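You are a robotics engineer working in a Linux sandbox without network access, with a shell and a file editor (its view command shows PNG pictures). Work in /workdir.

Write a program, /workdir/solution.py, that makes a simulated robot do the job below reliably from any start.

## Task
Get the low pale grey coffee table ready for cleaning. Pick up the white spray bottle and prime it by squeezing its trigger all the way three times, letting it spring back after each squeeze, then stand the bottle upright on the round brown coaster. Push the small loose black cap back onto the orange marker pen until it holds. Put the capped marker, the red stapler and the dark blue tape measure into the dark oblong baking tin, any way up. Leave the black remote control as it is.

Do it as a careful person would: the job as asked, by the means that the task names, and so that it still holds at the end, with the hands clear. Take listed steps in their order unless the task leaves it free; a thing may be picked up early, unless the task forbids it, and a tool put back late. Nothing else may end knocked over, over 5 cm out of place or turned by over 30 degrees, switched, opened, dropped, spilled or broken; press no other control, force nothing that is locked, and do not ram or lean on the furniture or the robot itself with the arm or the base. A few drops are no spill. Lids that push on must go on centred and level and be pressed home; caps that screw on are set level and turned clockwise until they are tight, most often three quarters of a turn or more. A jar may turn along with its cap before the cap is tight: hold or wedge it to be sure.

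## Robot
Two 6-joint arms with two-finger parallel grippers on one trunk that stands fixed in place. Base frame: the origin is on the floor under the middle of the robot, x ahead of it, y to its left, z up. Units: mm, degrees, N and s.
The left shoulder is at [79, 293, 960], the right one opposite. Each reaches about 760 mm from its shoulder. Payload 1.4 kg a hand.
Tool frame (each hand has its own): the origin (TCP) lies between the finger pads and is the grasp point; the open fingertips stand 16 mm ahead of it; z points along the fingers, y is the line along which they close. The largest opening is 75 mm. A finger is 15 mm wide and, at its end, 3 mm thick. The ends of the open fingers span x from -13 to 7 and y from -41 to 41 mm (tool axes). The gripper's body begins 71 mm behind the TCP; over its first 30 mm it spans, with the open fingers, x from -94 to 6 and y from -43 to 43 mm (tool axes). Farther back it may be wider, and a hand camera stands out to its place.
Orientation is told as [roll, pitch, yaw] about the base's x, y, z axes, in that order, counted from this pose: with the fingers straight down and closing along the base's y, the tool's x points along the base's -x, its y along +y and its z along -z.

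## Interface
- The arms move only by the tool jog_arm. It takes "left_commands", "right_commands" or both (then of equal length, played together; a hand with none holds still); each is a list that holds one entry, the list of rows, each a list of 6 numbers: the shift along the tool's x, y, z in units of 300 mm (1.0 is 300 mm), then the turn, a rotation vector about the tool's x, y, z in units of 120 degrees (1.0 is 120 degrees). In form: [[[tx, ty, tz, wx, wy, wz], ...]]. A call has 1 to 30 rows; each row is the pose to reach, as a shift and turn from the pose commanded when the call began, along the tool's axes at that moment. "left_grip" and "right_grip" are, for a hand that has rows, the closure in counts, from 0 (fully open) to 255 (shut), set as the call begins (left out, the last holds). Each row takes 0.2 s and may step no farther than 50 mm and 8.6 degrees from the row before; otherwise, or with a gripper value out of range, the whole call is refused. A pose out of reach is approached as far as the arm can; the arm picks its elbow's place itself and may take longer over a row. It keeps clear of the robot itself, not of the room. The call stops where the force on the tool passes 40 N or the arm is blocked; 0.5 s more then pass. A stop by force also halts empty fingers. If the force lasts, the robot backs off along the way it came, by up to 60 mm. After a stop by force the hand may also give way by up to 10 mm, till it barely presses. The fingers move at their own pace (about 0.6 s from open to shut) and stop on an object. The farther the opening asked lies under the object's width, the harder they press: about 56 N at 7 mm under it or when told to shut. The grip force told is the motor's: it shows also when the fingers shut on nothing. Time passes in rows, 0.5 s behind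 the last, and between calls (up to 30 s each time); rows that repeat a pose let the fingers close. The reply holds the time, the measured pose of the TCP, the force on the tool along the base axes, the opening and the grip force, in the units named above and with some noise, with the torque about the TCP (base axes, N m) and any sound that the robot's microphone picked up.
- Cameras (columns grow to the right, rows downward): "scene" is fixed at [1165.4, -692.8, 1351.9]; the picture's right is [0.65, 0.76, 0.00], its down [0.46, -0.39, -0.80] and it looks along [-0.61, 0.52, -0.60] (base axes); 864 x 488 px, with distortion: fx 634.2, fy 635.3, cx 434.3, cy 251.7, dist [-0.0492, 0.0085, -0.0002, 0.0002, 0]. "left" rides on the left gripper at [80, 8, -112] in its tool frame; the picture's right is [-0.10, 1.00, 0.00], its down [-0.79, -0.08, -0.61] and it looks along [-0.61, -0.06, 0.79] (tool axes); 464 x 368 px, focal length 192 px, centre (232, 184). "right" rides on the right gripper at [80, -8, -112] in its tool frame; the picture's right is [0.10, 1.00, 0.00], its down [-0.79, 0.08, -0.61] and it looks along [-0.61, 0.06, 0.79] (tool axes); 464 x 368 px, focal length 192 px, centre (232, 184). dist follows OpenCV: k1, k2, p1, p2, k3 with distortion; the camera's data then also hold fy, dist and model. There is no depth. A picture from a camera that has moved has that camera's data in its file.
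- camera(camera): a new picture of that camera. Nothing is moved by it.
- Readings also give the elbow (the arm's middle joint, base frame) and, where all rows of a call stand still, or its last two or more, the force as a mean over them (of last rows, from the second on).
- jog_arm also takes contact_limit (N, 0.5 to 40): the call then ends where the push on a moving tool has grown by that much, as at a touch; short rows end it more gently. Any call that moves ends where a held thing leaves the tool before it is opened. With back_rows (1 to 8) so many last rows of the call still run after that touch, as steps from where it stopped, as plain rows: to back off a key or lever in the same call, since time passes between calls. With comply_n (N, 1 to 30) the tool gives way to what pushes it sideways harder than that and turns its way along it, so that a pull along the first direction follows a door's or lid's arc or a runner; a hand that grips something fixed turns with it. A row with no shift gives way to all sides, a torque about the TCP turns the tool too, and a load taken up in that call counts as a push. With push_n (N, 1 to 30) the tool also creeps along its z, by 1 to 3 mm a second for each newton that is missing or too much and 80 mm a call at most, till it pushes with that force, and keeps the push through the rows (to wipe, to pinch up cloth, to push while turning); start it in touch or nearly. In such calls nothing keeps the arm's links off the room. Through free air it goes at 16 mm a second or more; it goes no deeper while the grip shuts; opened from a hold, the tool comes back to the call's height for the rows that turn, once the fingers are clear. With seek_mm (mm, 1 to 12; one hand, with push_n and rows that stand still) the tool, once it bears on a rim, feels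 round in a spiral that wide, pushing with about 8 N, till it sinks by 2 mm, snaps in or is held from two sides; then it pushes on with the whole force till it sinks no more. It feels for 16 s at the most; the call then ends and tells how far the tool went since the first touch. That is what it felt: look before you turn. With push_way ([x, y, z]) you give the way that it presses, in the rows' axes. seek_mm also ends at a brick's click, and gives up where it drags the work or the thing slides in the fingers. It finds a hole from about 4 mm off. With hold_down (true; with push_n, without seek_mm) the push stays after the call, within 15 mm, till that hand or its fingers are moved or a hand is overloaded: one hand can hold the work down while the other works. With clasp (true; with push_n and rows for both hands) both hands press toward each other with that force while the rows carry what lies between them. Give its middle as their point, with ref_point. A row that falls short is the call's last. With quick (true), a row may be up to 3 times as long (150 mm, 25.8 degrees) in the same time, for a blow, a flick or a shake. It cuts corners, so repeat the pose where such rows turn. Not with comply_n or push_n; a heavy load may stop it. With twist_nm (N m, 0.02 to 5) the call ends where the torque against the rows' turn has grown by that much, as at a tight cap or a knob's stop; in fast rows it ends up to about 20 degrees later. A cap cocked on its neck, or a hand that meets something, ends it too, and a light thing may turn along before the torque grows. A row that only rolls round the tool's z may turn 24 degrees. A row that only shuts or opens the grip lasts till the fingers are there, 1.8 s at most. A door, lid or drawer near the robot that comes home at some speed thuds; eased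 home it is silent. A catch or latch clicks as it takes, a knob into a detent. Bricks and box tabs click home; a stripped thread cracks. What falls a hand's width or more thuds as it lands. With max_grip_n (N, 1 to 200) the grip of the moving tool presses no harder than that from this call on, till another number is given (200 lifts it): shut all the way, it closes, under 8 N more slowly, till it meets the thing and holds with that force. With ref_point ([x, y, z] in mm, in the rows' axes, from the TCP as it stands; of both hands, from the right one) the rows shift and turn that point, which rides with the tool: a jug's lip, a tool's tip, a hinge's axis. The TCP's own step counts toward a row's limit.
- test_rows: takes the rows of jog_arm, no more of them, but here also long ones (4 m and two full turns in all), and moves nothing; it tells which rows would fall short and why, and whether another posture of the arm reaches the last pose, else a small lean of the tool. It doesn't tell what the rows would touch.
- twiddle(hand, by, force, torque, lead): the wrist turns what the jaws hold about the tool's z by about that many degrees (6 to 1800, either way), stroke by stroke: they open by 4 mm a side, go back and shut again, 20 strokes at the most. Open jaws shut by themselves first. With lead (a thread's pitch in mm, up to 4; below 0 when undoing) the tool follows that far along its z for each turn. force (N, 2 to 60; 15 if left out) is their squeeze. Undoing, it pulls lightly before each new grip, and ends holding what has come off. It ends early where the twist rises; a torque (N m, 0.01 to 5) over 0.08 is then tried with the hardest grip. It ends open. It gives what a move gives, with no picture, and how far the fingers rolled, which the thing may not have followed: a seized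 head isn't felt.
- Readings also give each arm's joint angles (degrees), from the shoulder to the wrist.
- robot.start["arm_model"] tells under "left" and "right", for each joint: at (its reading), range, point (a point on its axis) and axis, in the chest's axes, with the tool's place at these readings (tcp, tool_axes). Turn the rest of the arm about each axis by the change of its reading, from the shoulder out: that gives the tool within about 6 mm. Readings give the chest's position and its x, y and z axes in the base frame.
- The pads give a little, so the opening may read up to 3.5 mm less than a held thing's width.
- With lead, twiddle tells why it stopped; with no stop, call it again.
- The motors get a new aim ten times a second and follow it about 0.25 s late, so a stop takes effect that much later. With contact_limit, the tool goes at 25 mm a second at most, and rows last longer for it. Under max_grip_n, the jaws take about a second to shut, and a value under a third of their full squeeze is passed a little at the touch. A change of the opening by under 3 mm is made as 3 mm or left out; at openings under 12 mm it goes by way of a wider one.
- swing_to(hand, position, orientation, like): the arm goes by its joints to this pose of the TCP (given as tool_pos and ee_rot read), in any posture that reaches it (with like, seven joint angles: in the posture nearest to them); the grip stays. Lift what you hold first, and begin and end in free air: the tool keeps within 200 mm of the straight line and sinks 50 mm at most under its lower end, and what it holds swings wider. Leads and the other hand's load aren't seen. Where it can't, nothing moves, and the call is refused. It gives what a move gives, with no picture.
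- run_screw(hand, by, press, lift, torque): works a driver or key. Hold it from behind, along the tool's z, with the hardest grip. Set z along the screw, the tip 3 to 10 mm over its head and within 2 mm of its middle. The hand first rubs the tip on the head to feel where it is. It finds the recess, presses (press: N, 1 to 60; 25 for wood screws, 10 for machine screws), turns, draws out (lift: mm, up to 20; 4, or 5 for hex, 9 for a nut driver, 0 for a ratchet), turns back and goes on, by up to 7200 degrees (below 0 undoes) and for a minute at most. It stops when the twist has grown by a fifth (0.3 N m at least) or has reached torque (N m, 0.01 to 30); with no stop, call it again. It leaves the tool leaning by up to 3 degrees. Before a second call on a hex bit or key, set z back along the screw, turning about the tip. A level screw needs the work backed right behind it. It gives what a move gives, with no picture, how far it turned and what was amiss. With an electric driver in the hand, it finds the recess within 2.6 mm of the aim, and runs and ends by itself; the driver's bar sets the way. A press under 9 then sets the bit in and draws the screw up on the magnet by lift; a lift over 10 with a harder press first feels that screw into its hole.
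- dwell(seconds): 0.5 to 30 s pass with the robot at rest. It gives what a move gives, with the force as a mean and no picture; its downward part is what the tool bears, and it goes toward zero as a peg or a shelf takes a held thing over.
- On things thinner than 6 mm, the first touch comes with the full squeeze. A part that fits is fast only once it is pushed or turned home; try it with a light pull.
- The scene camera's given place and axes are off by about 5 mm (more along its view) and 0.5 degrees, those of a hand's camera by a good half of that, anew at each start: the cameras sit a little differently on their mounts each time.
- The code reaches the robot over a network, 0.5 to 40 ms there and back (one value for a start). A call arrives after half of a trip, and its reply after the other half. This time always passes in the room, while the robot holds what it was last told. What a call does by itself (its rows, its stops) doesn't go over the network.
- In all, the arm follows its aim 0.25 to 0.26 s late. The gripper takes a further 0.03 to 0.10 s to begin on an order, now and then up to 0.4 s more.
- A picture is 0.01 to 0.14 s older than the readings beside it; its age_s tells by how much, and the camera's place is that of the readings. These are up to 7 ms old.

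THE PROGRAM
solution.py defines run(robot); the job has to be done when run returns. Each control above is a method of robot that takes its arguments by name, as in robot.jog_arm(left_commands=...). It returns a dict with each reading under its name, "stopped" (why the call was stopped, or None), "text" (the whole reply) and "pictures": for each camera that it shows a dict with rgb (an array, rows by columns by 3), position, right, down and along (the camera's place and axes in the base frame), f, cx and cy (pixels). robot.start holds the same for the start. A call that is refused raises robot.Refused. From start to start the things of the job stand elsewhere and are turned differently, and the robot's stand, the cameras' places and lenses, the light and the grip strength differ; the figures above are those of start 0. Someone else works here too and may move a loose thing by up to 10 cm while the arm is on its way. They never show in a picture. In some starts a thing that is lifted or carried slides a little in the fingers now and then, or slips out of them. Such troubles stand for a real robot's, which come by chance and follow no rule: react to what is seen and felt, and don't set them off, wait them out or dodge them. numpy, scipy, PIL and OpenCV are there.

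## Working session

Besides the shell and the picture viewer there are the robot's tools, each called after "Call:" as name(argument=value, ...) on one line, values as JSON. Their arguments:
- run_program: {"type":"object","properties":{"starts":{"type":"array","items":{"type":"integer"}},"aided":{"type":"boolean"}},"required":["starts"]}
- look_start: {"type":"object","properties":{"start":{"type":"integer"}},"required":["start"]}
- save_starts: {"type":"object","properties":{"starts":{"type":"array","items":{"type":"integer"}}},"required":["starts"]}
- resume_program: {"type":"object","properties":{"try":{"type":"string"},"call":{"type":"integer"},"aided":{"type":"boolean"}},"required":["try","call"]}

Start 0 reads:
t: 0.0
left_tool_pos: [356.9, 172.9, 789.3]
left_ee_rot: [-0.7, -0.6, 0.1]
left_wrist_force: [-0.1, 0.4, 0.6]
left_moment: [-0.03, 0.02, 0.03]
left_width: 74.9
left_grip_force: 0.2
left_joint angles: [20.2, 32.1, 0.0, 109.2, 37.9, 89.6, 20.3]
left_elbow: [210.0, 245.2, 1184.0]
right_tool_pos: [445.2, -227.9, 729.3]
right_ee_rot: [-0.2, -0.2, 0.1]
right_wrist_force: [-0.7, -0.8, 0.4]
right_moment: [-0.01, 0.01, 0.0]
right_width: 74.9
right_grip_force: 0.0
right_joint angles: [9.6, 53.1, 0.0, 86.9, 39.9, 90.2, 9.6]
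right_elbow: [287.9, -260.9, 1118.8]
chest position: [0.1, 0.1, 959.9]
chest axes: [[1.0, 0.0, 0.0], [0.0, 1.0, 0.0], [0.0, 0.0, 1.0]]
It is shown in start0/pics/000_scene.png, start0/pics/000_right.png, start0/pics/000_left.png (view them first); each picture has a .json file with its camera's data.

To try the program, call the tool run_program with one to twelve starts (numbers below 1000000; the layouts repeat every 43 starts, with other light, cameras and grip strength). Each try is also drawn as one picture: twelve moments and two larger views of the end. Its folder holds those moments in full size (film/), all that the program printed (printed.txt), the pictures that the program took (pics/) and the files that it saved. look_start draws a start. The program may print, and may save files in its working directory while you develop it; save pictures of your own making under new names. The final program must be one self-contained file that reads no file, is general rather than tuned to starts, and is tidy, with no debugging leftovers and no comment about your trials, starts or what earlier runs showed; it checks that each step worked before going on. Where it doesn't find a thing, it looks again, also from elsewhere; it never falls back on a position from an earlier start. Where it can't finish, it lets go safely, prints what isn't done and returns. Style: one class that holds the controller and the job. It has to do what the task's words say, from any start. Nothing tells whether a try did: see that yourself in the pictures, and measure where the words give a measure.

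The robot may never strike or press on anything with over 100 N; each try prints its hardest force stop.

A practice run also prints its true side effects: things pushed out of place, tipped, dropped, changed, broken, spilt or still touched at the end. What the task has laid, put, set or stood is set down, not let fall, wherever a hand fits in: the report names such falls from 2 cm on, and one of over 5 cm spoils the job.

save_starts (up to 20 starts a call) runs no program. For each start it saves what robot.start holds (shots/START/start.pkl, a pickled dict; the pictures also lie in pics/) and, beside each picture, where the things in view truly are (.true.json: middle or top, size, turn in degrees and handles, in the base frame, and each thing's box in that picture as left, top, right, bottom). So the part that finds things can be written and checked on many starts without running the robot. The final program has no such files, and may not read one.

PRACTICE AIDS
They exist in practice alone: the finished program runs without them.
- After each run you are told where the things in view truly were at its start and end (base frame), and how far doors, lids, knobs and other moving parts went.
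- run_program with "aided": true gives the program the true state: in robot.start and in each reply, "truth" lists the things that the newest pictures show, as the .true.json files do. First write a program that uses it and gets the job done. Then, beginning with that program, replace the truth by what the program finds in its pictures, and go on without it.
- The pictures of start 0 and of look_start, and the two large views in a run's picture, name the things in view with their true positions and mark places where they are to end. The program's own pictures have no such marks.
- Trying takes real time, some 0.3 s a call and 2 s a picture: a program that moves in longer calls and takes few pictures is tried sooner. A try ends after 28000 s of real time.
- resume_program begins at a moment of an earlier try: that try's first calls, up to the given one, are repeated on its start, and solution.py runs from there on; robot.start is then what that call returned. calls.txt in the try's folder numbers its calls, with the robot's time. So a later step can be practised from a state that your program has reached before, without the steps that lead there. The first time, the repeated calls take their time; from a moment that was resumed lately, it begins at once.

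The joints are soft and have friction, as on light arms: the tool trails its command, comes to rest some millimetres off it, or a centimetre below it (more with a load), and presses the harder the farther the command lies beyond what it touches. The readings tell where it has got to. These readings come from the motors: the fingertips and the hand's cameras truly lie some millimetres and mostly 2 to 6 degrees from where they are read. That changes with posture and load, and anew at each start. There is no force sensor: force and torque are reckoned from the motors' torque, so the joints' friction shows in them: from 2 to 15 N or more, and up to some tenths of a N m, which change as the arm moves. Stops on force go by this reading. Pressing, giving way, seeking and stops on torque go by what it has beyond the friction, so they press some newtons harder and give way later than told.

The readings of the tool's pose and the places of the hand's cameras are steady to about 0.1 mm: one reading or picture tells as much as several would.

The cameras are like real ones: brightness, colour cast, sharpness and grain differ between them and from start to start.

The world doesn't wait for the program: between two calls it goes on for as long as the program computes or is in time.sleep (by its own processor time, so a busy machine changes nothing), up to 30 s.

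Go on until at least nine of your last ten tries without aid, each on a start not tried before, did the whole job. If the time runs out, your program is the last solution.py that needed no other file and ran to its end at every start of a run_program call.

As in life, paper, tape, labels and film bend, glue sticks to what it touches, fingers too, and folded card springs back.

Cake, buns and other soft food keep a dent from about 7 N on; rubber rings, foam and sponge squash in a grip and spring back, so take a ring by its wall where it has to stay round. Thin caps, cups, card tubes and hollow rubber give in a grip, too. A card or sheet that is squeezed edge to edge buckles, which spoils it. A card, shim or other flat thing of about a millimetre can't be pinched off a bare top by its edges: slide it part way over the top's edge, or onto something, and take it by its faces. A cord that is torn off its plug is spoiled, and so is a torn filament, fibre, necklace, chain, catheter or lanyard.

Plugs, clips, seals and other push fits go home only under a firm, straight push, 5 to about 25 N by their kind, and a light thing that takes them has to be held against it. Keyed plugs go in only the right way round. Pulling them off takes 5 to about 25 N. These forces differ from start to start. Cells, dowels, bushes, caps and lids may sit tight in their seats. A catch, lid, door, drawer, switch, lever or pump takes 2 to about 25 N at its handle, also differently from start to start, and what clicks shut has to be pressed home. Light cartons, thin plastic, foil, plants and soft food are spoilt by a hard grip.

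```bash
cd /workdir; ls -laR . | head -50; cat start0/pics/*.json; nproc; free -g; python3 -c "import cv2, scipy, numpy; print(cv2.__version__, scipy.__version__, numpy.__version__)"; pip list 2>/dev/null
```

```text
.:
total 16
drwxr-xr-x  4 agent agent 4096 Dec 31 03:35 .
drwxr-xr-x 22 root  root  4096 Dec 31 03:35 ..
drwxr-xr-x  2 agent agent 4096 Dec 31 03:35 pics
drwxr-xr-x  3 agent agent 4096 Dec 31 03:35 start0

./pics:
total 8
drwxr-xr-x 2 agent agent 4096 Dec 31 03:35 .
drwxr-xr-x 4 agent agent 4096 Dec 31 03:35 ..

./start0:
total 12
drwxr-xr-x 3 agent agent 4096 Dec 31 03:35 .
drwxr-xr-x 4 agent agent 4096 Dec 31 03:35 ..
drwxr-xr-x 2 agent agent 4096 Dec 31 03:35 pics

./start0/pics:
total 1128
drwxr-xr-x 2 agent agent   4096 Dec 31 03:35 .
drwxr-xr-x 3 agent agent   4096 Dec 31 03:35 ..
-rw-r--r-- 1 agent agent    197 Jan  1  1970 000_left.json
-rw-r--r-- 1 agent agent 265379 Jan  1  1970 000_left.png
-rw-r--r-- 1 agent agent    194 Jan  1  1970 000_right.json
-rw-r--r-- 1 agent agent 279594 Jan  1  1970 000_right.png
-rw-r--r-- 1 agent agent    275 Jan  1  1970 000_scene.json
-rw-r--r-- 1 agent agent 582960 Jan  1  1970 000_scene.png
{"position": [274.6, 181.3, 899.6], "right": [0.0948, 0.9955, -0.0114], "down": [0.7819, -0.0674, 0.6197], "along": [0.6161, -0.0677, -0.7848], "f": 191.5, "cx": 232.0, "cy": 184.0, "age_s": 0.096}{"position": [364.8, -235.1, 841.3], "right": [-0.099, 0.995, -0.0047], "down": [0.7861, 0.0811, 0.6129], "along": [0.6102, 0.057, -0.7902], "f": 191.5, "cx": 232.0, "cy": 184.0, "age_s": 0.107}{"position": [1165.4, -692.8, 1351.9], "right": [0.6452, 0.764, 0.0], "down": [0.4599, -0.3884, -0.7985], "along": [-0.6101, 0.5152, -0.6019], "f": 634.2, "cx": 434.3, "cy": 251.7, "fy": 635.3, "dist": [-0.0492, 0.0085, -0.0002, 0.0002, 0], "model":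 "radial", "age_s": 0.119}2
               total        used        free      shared  buff/cache   available
Mem:               3           0           3           0           0           3
Swap:              0           0           0
4.12.0 1.16.1 2.3.5
```

View /workdir/start0/pics/000_scene.png

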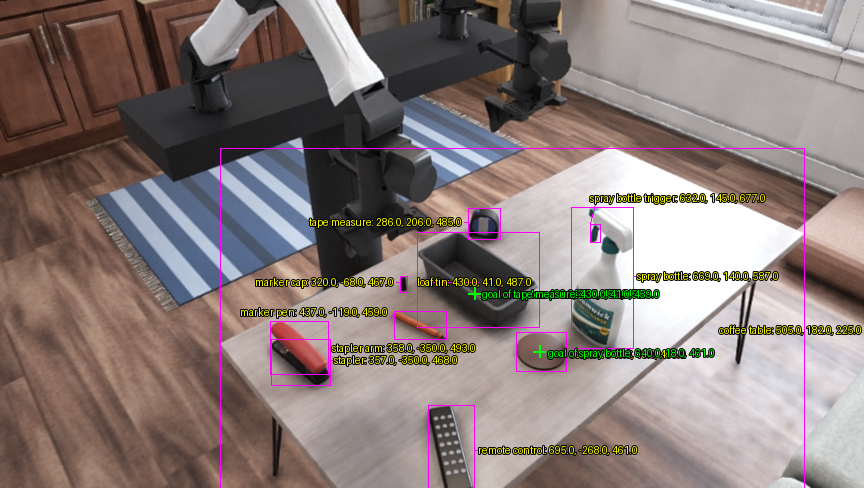

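View /workdir/start0/pics/000_right.png

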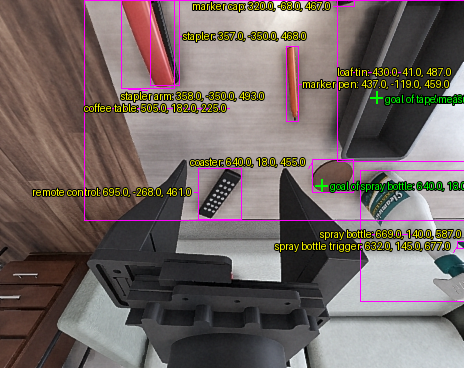

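View /workdir/start0/pics/000_left.png

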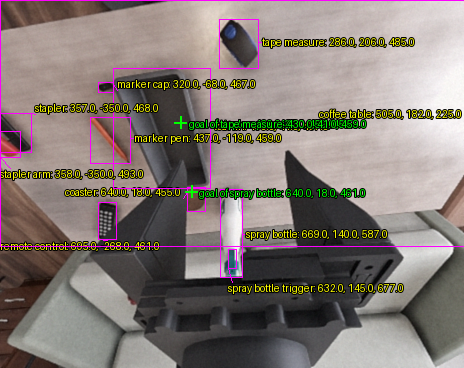

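Call:
save_starts(starts=[0,1,2,3,4,5,6,7,8,9,10,11,12,13,14,15,16,17,18,19])

```text
shots/0: start.pkl, pics/000_scene.true.json, pics/000_right.true.json, pics/000_left.true.json
shots/1: start.pkl, pics/000_scene.true.json, pics/000_right.true.json, pics/000_left.true.json
shots/2: start.pkl, pics/000_scene.true.json, pics/000_right.true.json, pics/000_left.true.json
shots/3: start.pkl, pics/000_scene.true.json, pics/000_right.true.json, pics/000_left.true.json
shots/4: start.pkl, pics/000_scene.true.json, pics/000_right.true.json, pics/000_left.true.json
shots/5: start.pkl, pics/000_scene.true.json, pics/000_right.true.json, pics/000_left.true.json
shots/6: start.pkl, pics/000_scene.true.json, pics/000_right.true.json, pics/000_left.true.json
shots/7: start.pkl, pics/000_scene.true.json, pics/000_right.true.json, pics/000_left.true.json
shots/8: start.pkl, pics/000_scene.true.json, pics/000_right.true.json, pics/000_left.true.json
shots/9: start.pkl, pics/000_scene.true.json, pics/000_right.true.json, pics/000_left.true.json
shots/10: start.pkl, pics/000_scene.true.json, pics/000_right.true.json, pics/000_left.true.json
shots/11: start.pkl, pics/000_scene.true.json, pics/000_right.true.json, pics/000_left.true.json
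shots/12: start.pkl, pics/000_scene.true.json, pics/000_right.true.json, pics/000_left.true.json
shots/13: start.pkl, pics/000_scene.true.json, pics/000_right.true.json, pics/000_left.true.json
shots/14: start.pkl, pics/000_scene.true.json, pics/000_right.true.json, pics/000_left.true.json
shots/15: start.pkl, pics/000_scene.true.json, pics/000_right.true.json, pics/000_left.true.json
shots/16: start.pkl, pics/000_scene.true.json, pics/000_right.true.json, pics/000_left.true.json
shots/17: start.pkl, pics/000_scene.true.json, pics/000_right.true.json, pics/000_left.true.json
shots/18: start.pkl, pics/000_scene.true.json, pics/000_right.true.json, pics/000_left.true.json
shots/19: start.pkl, pics/000_scene.true.json, pics/000_right.true.json, pics/000_left.true.json
```

```bash
cd /workdir; ls -R shots/0; cat shots/0/pics/000_scene.true.json; python3 -c "
import pickle
d=pickle.load(open('shots/0/start.pkl','rb'))
for k,v in d.items():
    if k=='pictures':
        for c,p in v.items(): print(c,{a:(b if a!='rgb' else b.shape) for a,b in p.items()})
    else: print(k,':',v)
"
```

```text
shots/0:
pics
start.pkl

shots/0/pics:
000_left.json
000_left.png
000_left.true.json
000_right.json
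000_right.png
000_right.true.json
000_scene.json
000_scene.png
000_scene.true.json
{"time_s": 0.0, "things": [{"name": "spray bottle", "centre": [669.0, 140.0, 587.0], "size": [111.0, 58.0, 270.0], "yaw": -7.0, "tilt": 0, "foot_top_z": [452.0, 722.0], "box": [571, 207, 633, 348]}, {"name": "spray bottle trigger", "centre": [632.0, 145.0, 677.0], "handles": [[625.0, 146.0, 672.0]], "moves": "turns", "axis": [-0.13, -0.99, 0.0], "pivot": [636.0, 144.0, 700.0], "now": -0.0, "shut_open": [0.0, 20.0], "box": [590, 224, 600, 242]}, {"name": "coaster", "centre": [640.0, 18.0, 455.0], "size": [96.0, 96.0, 6.0], "yaw": -101.0, "tilt": 0, "foot_top_z": [452.0, 458.0], "box": [516, 332, 566, 371]}, {"name": "marker pen", "centre": [437.0, -119.0, 459.0], "size": [14.0, 14.0, 124.0], "yaw": 107.0, "tilt": 90, "foot_top_z": [452.0, 466.0], "box": [394, 311, 446, 339]}, {"name": "loaf tin", "centre": [430.0, 41.0, 487.0], "size": [250.0, 130.0, 70.0], "yaw": 0.0, "tilt": 0, "foot_top_z": [452.0, 522.0], "box": [417, 232, 539, 327]}, {"name": "stapler", "centre": [357.0, -350.0, 468.0], "size": [150.0, 38.0, 32.0], "yaw": 6.0, "tilt": 0, "foot_top_z": [452.0, 484.0], "box": [271, 339, 330, 385]}, {"name": "tape measure", "centre": [286.0, 206.0, 485.0], "size": [72.0, 32.0, 67.0], "yaw": -143.0, "tilt": 1, "foot_top_z": [452.0, 519.0], "box": [468, 208, 500, 239]}, {"name": "stapler arm", "centre": [358.0, -350.0, 493.0], "handles": [[317.0, -354.0, 508.0]], "moves": "turns", "axis": [0.11, -0.99, 0.0], "pivot": [416.0, -343.0, 476.0], "now": -0.0, "shut_open": [0.0, 9.0], "box": [270, 321, 328, 374]}, {"name": "marker cap", "centre": [320.0, -68.0, 467.0], "size": [14.0, 14.0, 31.0], "yaw": 0.0, "tilt": 0, "foot_top_z": [452.0, 483.0], "box": [400, 276, 407, 292]}, {"name": "remote control",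 "centre": [695.0, -268.0, 461.0], "size": [45.0, 170.0, 18.0], "yaw": 60.0, "tilt": 0, "foot_top_z": [452.0, 470.0], "box": [428, 405, 474, 499]}, {"name": "coffee table", "centre": [505.0, 182.0, 225.0], "size": [590.0, 1260.0, 454.0], "yaw": 0.0, "tilt": 0, "foot_top_z": [-2.0, 452.0], "box": [220, 148, 804, 507]}]}stopped : None
text : t: 0.0
left_tool_pos: [356.9, 172.9, 789.3]
left_ee_rot: [-0.7, -0.6, 0.1]
left_wrist_force: [-0.1, 0.4, 0.6]
left_moment: [-0.03, 0.02, 0.03]
left_width: 74.9
left_grip_force: 0.2
left_joint angles: [20.2, 32.1, 0.0, 109.2, 37.9, 89.6, 20.3]
left_elbow: [210.0, 245.2, 1184.0]
right_tool_pos: [445.2, -227.9, 729.3]
right_ee_rot: [-0.2, -0.2, 0.1]
right_wrist_force: [-0.7, -0.8, 0.4]
right_moment: [-0.01, 0.01, 0.0]
right_width: 74.9
right_grip_force: 0.0
right_joint angles: [9.6, 53.1, 0.0, 86.9, 39.9, 90.2, 9.6]
right_elbow: [287.9, -260.9, 1118.8]
chest position: [0.1, 0.1, 959.9]
chest axes: [[1.0, 0.0, 0.0], [0.0, 1.0, 0.0], [0.0, 0.0, 1.0]]
t : 0.0
left_tool_pos : [356.9, 172.9, 789.3]
left_ee_rot : [-0.7, -0.6, 0.1]
left_wrist_force : [-0.1, 0.4, 0.6]
left_moment : [-0.03, 0.02, 0.03]
left_width : 74.9
left_grip_force : 0.2
left_joint angles : [20.2, 32.1, 0.0, 109.2, 37.9, 89.6, 20.3]
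left_elbow : [210.0, 245.2, 1184.0]
right_tool_pos : [445.2, -227.9, 729.3]
right_ee_rot : [-0.2, -0.2, 0.1]
right_wrist_force : [-0.7, -0.8, 0.4]
right_moment : [-0.01, 0.01, 0.0]
right_width : 74.9
right_grip_force : 0.0
right_joint angles : [9.6, 53.1, 0.0, 86.9, 39.9, 90.2, 9.6]
right_elbow : [287.9, -260.9, 1118.8]
chest position : [0.1, 0.1, 959.9]
chest axes : [[1.0, 0.0, 0.0], [0.0, 1.0, 0.0], [0.0, 0.0, 1.0]]
scene {'position': array([1165.4, -692.8, 1351.9]), 'right': array([0.6452, 0.764 , 0.    ]), 'down': array([ 0.4599, -0.3884, -0.7985]), 'along': array([-0.6101,  0.5152, -0.6019]), 'f': 634.2, 'cx': 434.3, 'cy': 251.7, 'fy': 635.3, 'dist': array([-0.0492,  0.0085, -0.0002,  0.0002,  0.    ]), 'model': 'radial', 'age_s': 0.119, 'rgb': (488, 864, 3)}
right {'position': array([ 364.8, -235.1,  841.3]), 'right': array([-0.099 ,  0.995 , -0.0047]), 'down': array([0.7861, 0.0811, 0.6129]), 'along': array([ 0.6102,  0.057 , -0.7902]), 'f': 191.5, 'cx': 232.0, 'cy': 184.0, 'age_s': 0.107, 'rgb': (368, 464, 3)}
left {'position': array([274.6, 181.3, 899.6]), 'right': array([ 0.0948,  0.9955, -0.0114]), 'down': array([ 0.7819, -0.0674,  0.6197]), 'along': array([ 0.6161, -0.0677, -0.7848]), 'f': 191.5, 'cx': 232.0, 'cy': 184.0, 'age_s': 0.096, 'rgb': (368, 464, 3)}
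arm_model : {'left': {'at': [20.23, 32.12, 0.0, 109.16, 37.94, 89.56, 20.34], 'range': [[-148.0, 173.0], [-88.0, 118.0], [0.0, 0.0], [2.0, 175.0], [-88.0, 88.0], [2.0, 178.0], [-118.0, 118.0]], 'point': [[60.0, 300.0, -40.9], [78.8, 293.1, 0.0], [78.8, 293.1, 0.0], [210.5, 244.5, 223.6], [398.2, 175.3, 70.0], [436.2, 161.3, -3.5], [399.5, 174.6, -39.3]], 'axis': [[0.0, 0.0, -1.0], [0.3458, 0.9383, 0.0], [0.0, 0.0, 0.0], [0.3458, 0.9383, 0.0], [0.3458, 0.9383, 0.0], [0.9382, -0.3458, 0.0137], [-0.0102, 0.0119, 0.9999]], 'slides': [False, False, False, False, False, False, False], 'tcp': [356.9, 172.9, -170.7], 'tool_axes': [[-0.9999, -0.002, -0.0102], [-0.0018, 0.9999, -0.0119], [0.0102, -0.0119, -0.9999]]}, 'right': {'at': [9.64, 53.05, 0.0, 86.89, 39.94, 90.24, 9.59], 'range': [[-148.0, 173.0], [-88.0, 118.0], [0.0, 0.0], [2.0, 175.0], [-88.0, 88.0], [2.0, 178.0], [-118.0, 118.0]], 'point': [[60.0, -300.0, -40.9], [79.7, -296.6, 0.0], [79.7, -296.6, 0.0], [287.7, -261.3, 158.7], [488.4, -227.2, 9.8], [527.5, -220.6, -64.1], [488.7, -227.3, -99.5]], 'axis': [[0.0, 0.0, 1.0], [-0.1675, 0.9859, 0.0], [0.0, 0.0, 0.0], [-0.1675, 0.9859, 0.0], [-0.1675, 0.9859, 0.0], [-0.9859, -0.1675, -0.0021], [0.0027, -0.0037, -1.0]], 'slides': [False, False, False, False, False, False, False], 'tcp': [445.0, -227.8, -230.6], 'tool_axes': [[-1.0, -0.001, -0.0027], [-0.001, 1.0, -0.0037], [0.0027, -0.0037, -1.0]]}}
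```

Call:
save_starts(starts=[20,21,22,23,24,25,26,27,28,29])

```text
shots/20: start.pkl, pics/000_scene.true.json, pics/000_right.true.json, pics/000_left.true.json
shots/21: start.pkl, pics/000_scene.true.json, pics/000_right.true.json, pics/000_left.true.json
shots/22: start.pkl, pics/000_scene.true.json, pics/000_right.true.json, pics/000_left.true.json
shots/23: start.pkl, pics/000_scene.true.json, pics/000_right.true.json, pics/000_left.true.json
shots/24: start.pkl, pics/000_scene.true.json, pics/000_right.true.json, pics/000_left.true.json
shots/25: start.pkl, pics/000_scene.true.json, pics/000_right.true.json, pics/000_left.true.json
shots/26: start.pkl, pics/000_scene.true.json, pics/000_right.true.json, pics/000_left.true.json
shots/27: start.pkl, pics/000_scene.true.json, pics/000_right.true.json, pics/000_left.true.json
shots/28: start.pkl, pics/000_scene.true.json, pics/000_right.true.json, pics/000_left.true.json
shots/29: start.pkl, pics/000_scene.true.json, pics/000_right.true.json, pics/000_left.true.json
```

```bash
cd /workdir; cat > tab.py <<'E'
import json,glob,pickle,sys,os
for s in sorted(int(x) for x in os.listdir('shots')):
    d=pickle.load(open(f'shots/{s}/start.pkl','rb'))
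    T={}
    for c in ['left','right','scene']:
        for t in json.load(open(f'shots/{s}/pics/000_{c}.true.json'))['things']: T[t['name']]=t
    print('---',s,d['left_tool_pos'],d['right_tool_pos'],d['chest position'],d['pictures']['scene']['position'])
    for n in sorted(T):
        t=T[n]
        if 'size' in t: print('   ',n,[int(x) for x in t['centre']],[int(x) for x in t['size']],t['yaw'],t['tilt'])
        elif 'trigger' in n: print('   ',n,t['handles'],t['pivot'],t['shut_open'])
E
python3 tab.py | head -150
```

```text
--- 0 [356.9, 172.9, 789.3] [445.2, -227.9, 729.3] [0.1, 0.1, 959.9] [1165.4 -692.8 1351.9]
    coaster [640, 18, 455] [96, 96, 6] -101.0 0
    coffee table [505, 182, 225] [590, 1260, 454] 0.0 0
    loaf tin [430, 41, 487] [250, 130, 70] 0.0 0
    marker cap [320, -68, 467] [14, 14, 31] 0.0 0
    marker pen [437, -119, 459] [14, 14, 124] 107.0 90
    remote control [695, -268, 461] [45, 170, 18] 60.0 0
    spray bottle [669, 140, 587] [111, 58, 270] -7.0 0
    spray bottle trigger [[625.0, 146.0, 672.0]] [636.0, 144.0, 700.0] [0.0, 20.0]
    stapler [357, -350, 468] [150, 38, 32] 6.0 0
    tape measure [286, 206, 485] [72, 32, 67] -143.0 1
--- 1 [448.4, 233.8, 776.1] [430.2, -155.2, 730.0] [-0.0, -0.1, 960.1] [1061.2 -331.4 1078.9]
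    coaster [625, -50, 455] [96, 96, 6] 42.0 0
    coffee table [503, 200, 225] [590, 1260, 454] 0.0 0
    loaf tin [379, 117, 487] [250, 130, 70] 179.0 0
    marker cap [318, -50, 467] [14, 14, 31] 0.0 0
    marker pen [435, -101, 459] [14, 14, 124] 107.0 90
    remote control [693, -250, 461] [45, 170, 18] 60.0 0
    spray bottle [663, 106, 587] [111, 58, 270] 90.0 0
    spray bottle trigger [[663.0, 63.0, 672.0]] [663.0, 74.0, 700.0] [0.0, 20.0]
    stapler [281, -224, 468] [150, 38, 32] -130.0 0
    tape measure [367, 331, 485] [72, 32, 67] -54.0 1
--- 2 [344.2, 363.8, 743.8] [332.5, -4.7, 772.3] [-0.0, -0.0, 960.0] [ 761.9 -396.3 1204.4]
    coaster [579, 104, 455] [96, 96, 6] 100.0 0
    coffee table [455, 344, 225] [590, 1260, 454] 0.0 0
    loaf tin [368, 201, 487] [250, 130, 70] 176.0 0
    marker cap [270, 94, 467] [14, 14, 31] 0.0 0
    marker pen [387, 43, 459] [14, 14, 124] 107.0 90
    remote control [645, -106, 461] [45, 170, 18] 60.0 0
    spray bottle [596, 307, 587] [111, 58, 270] -153.0 0
    spray bottle trigger [[635.0, 327.0, 672.0]] [625.0, 322.0, 700.0] [0.0, 20.0]
    stapler [414, -63, 468] [150, 38, 32] -145.0 0
    tape measure [434, 334, 485] [72, 32, 67] 52.0 1
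--- 3 [383.1, 98.7, 767.5] [453.4, -289.4, 748.3] [0.1, 0.1, 960.0] [ 852.4 -332.8 1380.4]
    coaster [315, 50, 455] [96, 96, 6] -173.0 0
    coffee table [411, -200, 225] [590, 1260, 454] 180.0 0
    loaf tin [526, -116, 487] [250, 130, 70] -84.0 0
    marker cap [596, 50, 467] [14, 14, 31] 180.0 0
    marker pen [479, 101, 459] [14, 14, 124] -73.0 90
    remote control [221, 250, 461] [45, 170, 18] -120.0 0
    spray bottle [262, -67, 587] [111, 58, 270] 24.0 0
    spray bottle trigger [[222.0, -85.0, 672.0]] [232.0, -80.0, 700.0] [0.0, 20.0]
    stapler [647, 227, 468] [150, 38, 32] -102.0 0
    tape measure [403, -305, 485] [72, 32, 67] 81.0 1
--- 4 [369.3, 259.3, 743.5] [379.8, -103.8, 732.0] [-0.0, 0.1, 960.0] [ 147.6 -577.9 1096.6]
    coaster [635, -84, 455] [96, 96, 6] 158.0 0
    coffee table [505, 216, 225] [590, 1260, 454] 0.0 0
    loaf tin [418, 147, 487] [250, 130, 70] -174.0 0
    marker cap [320, -34, 467] [14, 14, 31] 0.0 0
    marker pen [437, -85, 459] [14, 14, 124] 108.0 90
    remote control [695, -234, 461] [45, 170, 18] 60.0 0
    spray bottle [699, 135, 587] [111, 58, 270] 83.0 0
    spray bottle trigger [[693.0, 91.0, 672.0]] [695.0, 102.0, 700.0] [0.0, 20.0]
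    stapler [474, -182, 468] [150, 38, 32] -165.0 0
    tape measure [394, 288, 485] [72, 32, 67] 132.0 1
--- 5 [374.4, 129.2, 785.3] [359.0, -166.8, 820.2] [-0.1, 0.1, 960.0] [ 765.9  294.2 1184.9]
    coaster [511, -157, 455] [96, 96, 6] -49.0 0
    coffee table [416, 150, 225] [590, 1260, 454] 0.0 0
    loaf tin [318, 40, 487] [250, 130, 70] -91.0 0
    marker cap [231, -100, 467] [14, 14, 31] 0.0 0
    marker pen [348, -151, 459] [14, 14, 124] 107.0 90
    spray bottle [520, -4, 587] [111, 58, 270] -70.0 0
    spray bottle trigger [[505.0, 37.0, 672.0]] [509.0, 27.0, 700.0] [0.0, 20.0]
    stapler [279, -274, 468] [150, 38, 32] 96.0 0
    tape measure [325, 207, 485] [72, 32, 67] 161.0 1
--- 6 [412.8, 358.1, 792.1] [380.5, -97.1, 763.6] [-0.1, -0.1, 960.0] [1092.6 -275.3 1151.5]
    coaster [622, -32, 455] [96, 96, 6] -72.0 0
    coffee table [505, 244, 225] [590, 1260, 454] 0.0 0
    loaf tin [421, 215, 487] [250, 130, 70] 161.0 0
    marker cap [320, -6, 467] [14, 14, 31] 0.0 0
    marker pen [437, -57, 459] [14, 14, 124] 107.0 90
    spray bottle [685, 166, 587] [111, 58, 270] 59.0 0
    spray bottle trigger [[662.0, 129.0, 672.0]] [668.0, 138.0, 700.0] [0.0, 20.0]
    stapler [275, -228, 468] [150, 38, 32] 70.0 0
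    tape measure [345, 390, 485] [72, 32, 67] 12.0 1
--- 7 [457.3, 315.3, 772.4] [389.1, -60.3, 804.2] [-0.1, 0.0, 960.0] [ 927.8 -271.7 1307. ]
    coaster [658, 10, 455] [96, 96, 6] -165.0 0
    coffee table [509, 250, 225] [590, 1260, 454] 0.0 0
    loaf tin [423, 123, 487] [250, 130, 70] 16.0 0
    marker cap [324, 0, 467] [14, 14, 31] 0.0 0
    marker pen [441, -51, 459] [14, 14, 124] 107.0 90
    spray bottle [646, 237, 587] [111, 58, 270] -16.0 0
    spray bottle trigger [[604.0, 248.0, 672.0]] [614.0, 245.0, 700.0] [0.0, 20.0]
    stapler [285, -254, 468] [150, 38, 32] 134.0 0
    tape measure [481, 317, 485] [72, 32, 67] 42.0 1
--- 8 [350.7, 184.5, 811.3] [369.1, -140.3, 763.7] [-0.1, 0.0, 959.9] [ 859.8 -444.9 1216.5]
    coaster [654, -38, 455] [96, 96, 6] 98.0 0
    coffee table [455, 225, 225] [590, 1260, 454] 0.0 0
    loaf tin [352, 84, 487] [250, 130, 70] -179.0 0
    marker cap [270, -25, 467] [14, 14, 31] 0.0 0
    marker pen [387, -76, 459] [14, 14, 124] 108.0 90
    remote control [645, -225, 461] [45, 170, 18] 60.0 0
    spray bottle [653, 146, 587] [111, 58, 270] -34.0 0
    spray bottle trigger [[617.0, 171.0, 672.0]] [626.0, 165.0, 700.0] [0.0, 20.0]
    stapler [350, -280, 468] [150, 38, 32] -76.0 0
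    tape measure [435, 299, 485] [72, 32, 67] -13.0 1
--- 9 [428.9, 273.8, 763.1] [331.1, -37.2, 800.1] [0.2, 0.0, 960.1] [ 220.1 -676.3 1152.3]
    coaster [655, 0, 455] [96, 96, 6] -89.0 0
    coffee table [506, 300, 225] [590, 1260, 454] 0.0 0
    loaf tin [415, 161, 487] [250, 130, 70] -11.0 0
    marker cap [321, 50, 467] [14, 14, 31] 0.0 0
    marker pen [438, -1, 459] [14, 14, 124] 107.0 90
    spray bottle [629, 199, 587] [111, 58, 270] -30.0 0
    spray bottle trigger [[591.0, 221.0, 672.0]] [601.0, 216.0, 700.0] [0.0, 20.0]
    stapler [307, -213, 468] [150, 38, 32] -9.0 0
    tape measure [368, 317, 485] [72, 32, 67] 91.0 1
--- 10 [407.4, 226.2, 768.9] [389.2, -69.2, 786.8] [-0.0, 0.0, 959.8] [ 497.7 -753.4 1109.9]
    coaster [651, -26, 455] [96, 96, 6] 26.0 0
    coffee table [455, 222, 225] [590, 1260, 454] 0.0 0
    loaf tin [358, 156, 487] [250, 130, 70] -73.0 0
    marker cap [270, -28, 467] [14, 14, 31] 0.0 0
    marker pen [387, -79, 459] [14, 14, 124] 107.0 90
    remote control [645, -228, 461] [45, 170, 18] 60.0 0
    spray bottle [567, 146, 587] [111, 58, 270] 56.0 0
    spray bottle trigger [[542.0, 110.0, 672.0]] [549.0, 119.0, 700.0] [0.0, 20.0]
    stapler [342, -325, 468] [150, 38, 32] 84.0 0
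    tape measure [345, 351, 485] [72, 32, 67] -22.0 1
--- 11 [367.3, 151.3, 743.7] [454.1, -262.5, 743.1] [0.1, -0.0, 960.0] [1300.3 -388.7 1210.1]
    coaster [600, -134, 455] [96, 96, 6] -1.0 0
    coffee table [416, 150, 225] [590, 1260, 454] 0.0 0
    loaf tin [301, 12, 487] [250, 130, 70] 169.0 0
    marker cap [231, -100, 467] [14, 14, 31] 0.0 0
    marker pen [348, -151, 459] [14, 14, 124] 108.0 90
    remote control [606, -300, 461] [45, 170, 18] 60.0 0
    spray bottle [572, 9, 587] [111, 58, 270] 64.0 0
    spray bottle trigger [[553.0, -30.0, 672.0]] [557.0, -20.0, 700.0] [0.0, 20.0]
    stapler [313, -308, 468] [150, 38, 32] -5.0 0
    tape measure [397, 210, 485] [72, 32, 67] 90.0 1
--- 12 [303.6, 551.2, 762.6] [376.5, -119.7, 747.8] [0.1, -0.1, 959.9] [1022.2 -163.3 1284. ]
    coaster [667, 97, 455] [96, 96, 6] 105.0 0
    loaf tin [313, 37, 487] [250, 130, 70] -18.0 0
    marker cap [412, -101, 467] [14, 14, 31] 45.0 0
    marker pen [531, -55, 459] [14, 14, 124] 153.0 90
    spray bottle [603, 213, 587] [111, 58, 270] 34.0 0
    spray bottle trigger [[566.0, 189.0, 672.0]] [576.0, 195.0, 700.0] [0.0, 20.0]
    stapler [567, -218, 468] [150, 38, 32] -116.0 0
    tape measure [386, 245, 485] [72, 32, 67] 45.0 1
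--- 13 [438.8, 165.5, 759.5] [364.2, -153.4, 828.8] [0.0, 0.1, 960.1] [ 864.2   62.1 1389.3]
    coaster [283, 118, 455] [96, 96, 6] 99.0 0
    coffee table [417, -200, 225] [590, 1260, 454] 180.0 0
    loaf tin [528, -77, 487] [250, 130, 70] 6.0 0
    marker cap [602, 50, 467] [14, 14, 31] 180.0 0
    marker pen [485, 101, 459] [14, 14, 124] -73.0 90
    remote control [227, 250, 461] [45, 170, 18] -120.0 0
    spray bottle [303, -130, 587] [111, 58, 270] -32.0 0
    spray bottle trigger [[266.0, -107.0, 672.0]] [275.0, -113.0, 700.0] [0.0, 20.0]
    stapler [552, 264, 468] [150, 38, 32] 6.0 0
    tape measure [498, -317, 485] [72, 32, 67] 67.0 1
--- 14 [378.9, 435.1, 746.7] [298.8, -307.2, 802.5] [0.1, -0.1, 960.0] [ -115.4 -1114.8  1292.8]
    coaster [626, -243, 455] [96, 96, 6] -93.0 0Exception ignored on flushing sys.stdout:
BrokenPipeError: [Errno 32] Broken pipe
```

```bash
cd /workdir; cat > mont.py <<'E'
import pickle,sys,numpy as np,cv2
ss=[int(x) for x in sys.argv[2:]]
ims=[]
for s in ss:
    d=pickle.load(open(f'shots/{s}/start.pkl','rb'))
    im=d['pictures']['scene']['rgb'][:,:,::-1].copy()
    cv2.putText(im,str(s),(10,30),0,1,(0,255,255),2)
    ims.append(cv2.resize(im,None,fx=.75,fy=.75,interpolation=cv2.INTER_AREA))
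while len(ims)%3: ims.append(ims[0]*0)
cv2.imwrite(sys.argv[1],np.vstack([np.hstack(ims[i:i+3]) for i in range(0,len(ims),3)]))
E
mkdir -p v; python3 mont.py v/m1.png 1 2 3 4 5 6 7 8 9 10 11 12; python3 mont.py v/m2.png 13 14 15 16 17 18 19 20 21 22 23 24
python3 - <<'E'
import json,os,pickle
for s in range(30):
    T={}
    for c in ['left','right','scene']:
        for t in json.load(open(f'/workdir/shots/{s}/pics/000_{c}.true.json'))['things']: T[t['name']]=t
    def f(n,y=True):
        if n not in T: return '-'
        t=T[n]; return f"{t['centre'][0]:.0f},{t['centre'][1]:.0f}"+(f"/{t['yaw']:.0f}" if y else '')
    print(s,*[f"{k}:{f(n,y)}" for k,n,y in [('T','coffee table',1),('bot','spray bottle',1),('co','coaster',0),('tin','loaf tin',1),('cap','marker cap',0),('pen','marker pen',1),('st','stapler',1),('tape','tape measure',1),('rem','remote control',0)]], set(T)-{'coffee table','spray bottle','coaster','loaf tin','marker cap','marker pen','stapler','tape measure','remote control','stapler arm','spray bottle trigger'} or '', T['coaster']['centre'][2])
E
```

```text
0 T:505,182/0 bot:669,140/-7 co:640,18 tin:430,41/0 cap:320,-68 pen:437,-119/107 st:357,-350/6 tape:286,206/-143 rem:695,-268  455.0
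1 T:503,200/0 bot:663,106/90 co:625,-50 tin:379,117/179 cap:318,-50 pen:435,-101/107 st:281,-224/-130 tape:367,331/-54 rem:693,-250  455.0
2 T:455,344/0 bot:596,307/-153 co:579,104 tin:368,201/176 cap:270,94 pen:387,43/107 st:414,-63/-145 tape:434,334/52 rem:645,-106  455.0
3 T:411,-200/180 bot:262,-67/24 co:315,50 tin:526,-116/-84 cap:596,50 pen:479,101/-73 st:647,227/-102 tape:403,-305/81 rem:221,250  455.0
4 T:505,216/0 bot:699,135/83 co:635,-84 tin:418,147/-174 cap:320,-34 pen:437,-85/108 st:474,-182/-165 tape:394,288/132 rem:695,-234  455.0
5 T:416,150/0 bot:520,-4/-70 co:511,-157 tin:318,40/-91 cap:231,-100 pen:348,-151/107 st:279,-274/96 tape:325,207/161 rem:-  455.0
6 T:505,244/0 bot:685,166/59 co:622,-32 tin:421,215/161 cap:320,-6 pen:437,-57/107 st:275,-228/70 tape:345,390/12 rem:-  455.0
7 T:509,250/0 bot:646,237/-16 co:658,10 tin:423,123/16 cap:324,0 pen:441,-51/107 st:285,-254/134 tape:481,317/42 rem:-  455.0
8 T:455,225/0 bot:653,146/-34 co:654,-38 tin:352,84/-179 cap:270,-25 pen:387,-76/108 st:350,-280/-76 tape:435,299/-13 rem:645,-225  455.0
9 T:506,300/0 bot:629,199/-30 co:655,0 tin:415,161/-11 cap:321,50 pen:438,-1/107 st:307,-213/-9 tape:368,317/91 rem:-  455.0
10 T:455,222/0 bot:567,146/56 co:651,-26 tin:358,156/-73 cap:270,-28 pen:387,-79/107 st:342,-325/84 tape:345,351/-22 rem:645,-228  455.0
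11 T:416,150/0 bot:572,9/64 co:600,-134 tin:301,12/169 cap:231,-100 pen:348,-151/108 st:313,-308/-5 tape:397,210/90 rem:606,-300  455.0
12 T:- bot:603,213/34 co:667,97 tin:313,37/-18 cap:412,-101 pen:531,-55/153 st:567,-218/-116 tape:386,245/45 rem:-  455.0
13 T:417,-200/180 bot:303,-130/-32 co:283,118 tin:528,-77/6 cap:602,50 pen:485,101/-73 st:552,264/6 tape:498,-317/67 rem:227,250  455.0
14 T:- bot:652,-66/-41 co:626,-243 tin:380,-63/0 cap:320,-183 pen:437,-234/107 st:370,-499/90 tape:369,68/-83 rem:-  455.0
15 T:465,200/0 bot:586,78/141 co:550,-85 tin:355,138/153 cap:280,-50 pen:397,-101/107 st:371,-247/56 tape:354,313/179 rem:-  455.0
16 T:- bot:588,238/73 co:599,-46 tin:380,105/0 cap:320,-15 pen:437,-66/107 st:387,-278/134 tape:359,243/-84 rem:695,-215  455.0
17 T:606,150/0 bot:653,64/-174 co:729,-156 tin:429,8/-180 cap:421,-100 pen:538,-151/107 st:562,-287/-176 tape:377,124/164 rem:-  455.0
18 T:555,255/0 bot:631,178/25 co:653,-64 tin:469,231/92 cap:370,5 pen:487,-46/107 st:335,-158/-3 tape:350,311/-41 rem:-  455.0
19 T:505,202/0 bot:564,148/-141 co:629,-45 tin:329,80/-167 cap:320,-48 pen:437,-99/107 st:323,-326/-110 tape:311,232/-44 rem:-  455.0
20 T:- bot:662,-115/42 co:673,-264 tin:376,-161/168 cap:320,-273 pen:437,-324/107 st:281,-441/124 tape:430,-38/172 rem:-  455.0
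21 T:485,250/0 bot:633,164/-15 co:662,-29 tin:360,120/0 cap:300,0 pen:417,-51/107 st:391,-271/-42 tape:276,321/96 rem:675,-200  455.0
22 T:505,182/0 bot:649,119/142 co:602,-133 tin:426,87/-156 cap:320,-68 pen:437,-119/108 st:287,-232/-160 tape:442,268/133 rem:-  455.0
23 T:487,150/0 bot:621,6/106 co:633,-153 tin:449,55/110 cap:302,-100 pen:419,-151/108 st:267,-281/31 tape:277,227/65 rem:677,-300  455.0
24 T:- bot:518,-91/38 co:545,-219 tin:264,-60/5 cap:270,-225 pen:387,-276/107 st:348,-519/111 tape:468,109/171 rem:645,-425  455.0
25 T:563,100/0 bot:556,-97/-92 co:669,-154 tin:367,12/-164 cap:378,-150 pen:495,-201/107 st:523,-444/83 tape:390,173/-74 rem:753,-350  455.0
26 T:505,-37/0 bot:668,-209/1 co:658,-325 tin:409,-138/5 cap:320,-287 pen:437,-338/107 st:266,-496/175 tape:327,41/115 rem:-  455.0
27 T:475,200/0 bot:524,101/109 co:599,-43 tin:314,105/14 cap:290,-50 pen:407,-101/107 st:489,-245/-60 tape:271,257/49 rem:-  455.0
28 T:455,-50/0 bot:517,-154/61 co:615,-310 tin:290,-181/-18 cap:270,-300 pen:387,-351/107 st:210,-507/61 tape:376,-31/160 rem:-  455.0
29 T:505,293/0 bot:578,273/173 co:645,52 tin:368,186/-178 cap:320,43 pen:437,-8/107 st:477,-167/127 tape:354,366/58 rem:-  455.0
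```

View /workdir/v/m1.png

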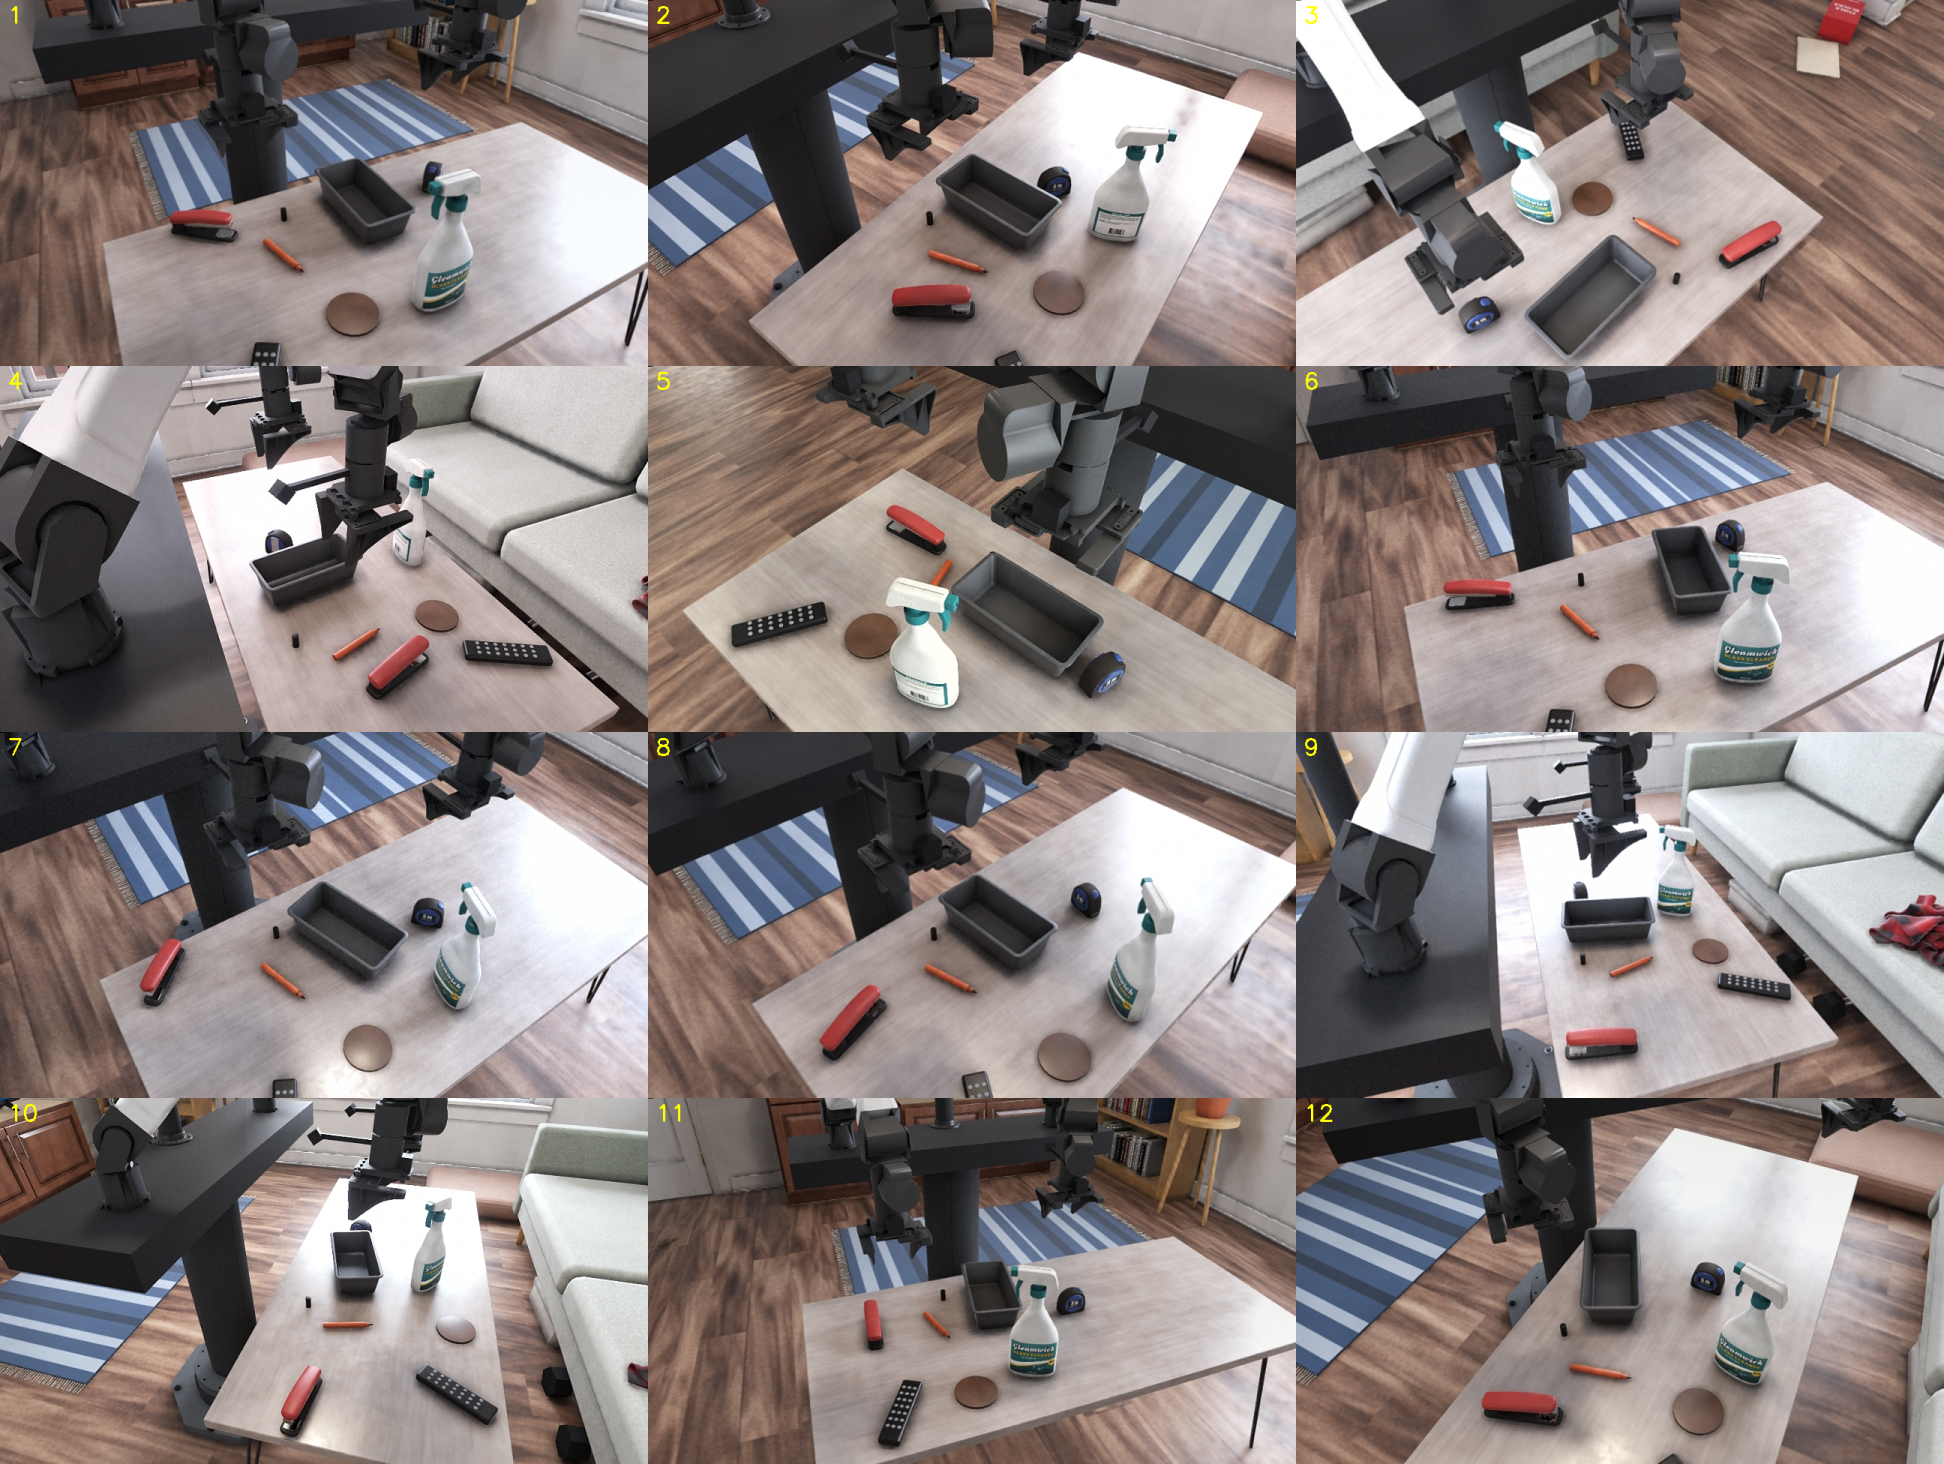

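```bash
cd /workdir; cat > crop.py <<'E'
import pickle,sys,numpy as np,cv2,json
def crop(s,name,cam='scene',pad=12,H=420):
    d=pickle.load(open(f'shots/{s}/start.pkl','rb'))
    T={t['name']:t for t in json.load(open(f'shots/{s}/pics/000_{cam}.true.json'))['things']}
    if name not in T: return np.zeros((H,10,3),np.uint8)
    l,t,r,b=T[name]['box']
    im=d['pictures'][cam]['rgb'][max(0,t-pad):b+pad,max(0,l-pad):r+pad,::-1]
    k=H/im.shape[0]
    return cv2.resize(im,(int(im.shape[1]*k),H),interpolation=cv2.INTER_CUBIC)
if __name__=='__main__':
    r1=np.hstack([crop(s,'spray bottle',H=600) for s in (1,2,5,6,11)])
    r2=np.hstack([crop(s,'marker cap',H=250) for s in (1,2,6)]+[crop(s,'marker pen',H=250) for s in (1,2,6)])
    W=max(r1.shape[1],r2.shape[1])
    cv2.imwrite('v/c.png',np.vstack([np.pad(r,((0,0),(0,W-r.shape[1]),(0,0))) for r in (r1,r2)]))
E
python3 crop.py; python3 - <<'E'
import pickle,cv2,numpy as np
ims=[]
for s in (1,2,4):
    d=pickle.load(open(f'/workdir/shots/{s}/start.pkl','rb'))
    ims.append(np.vstack([d['pictures'][c]['rgb'][:,:,::-1] for c in ('left','right')]))
cv2.imwrite('/workdir/v/h.png',cv2.resize(np.hstack(ims),None,fx=1.3,fy=1.3,interpolation=cv2.INTER_CUBIC))
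E
```

```text
(no output)
```

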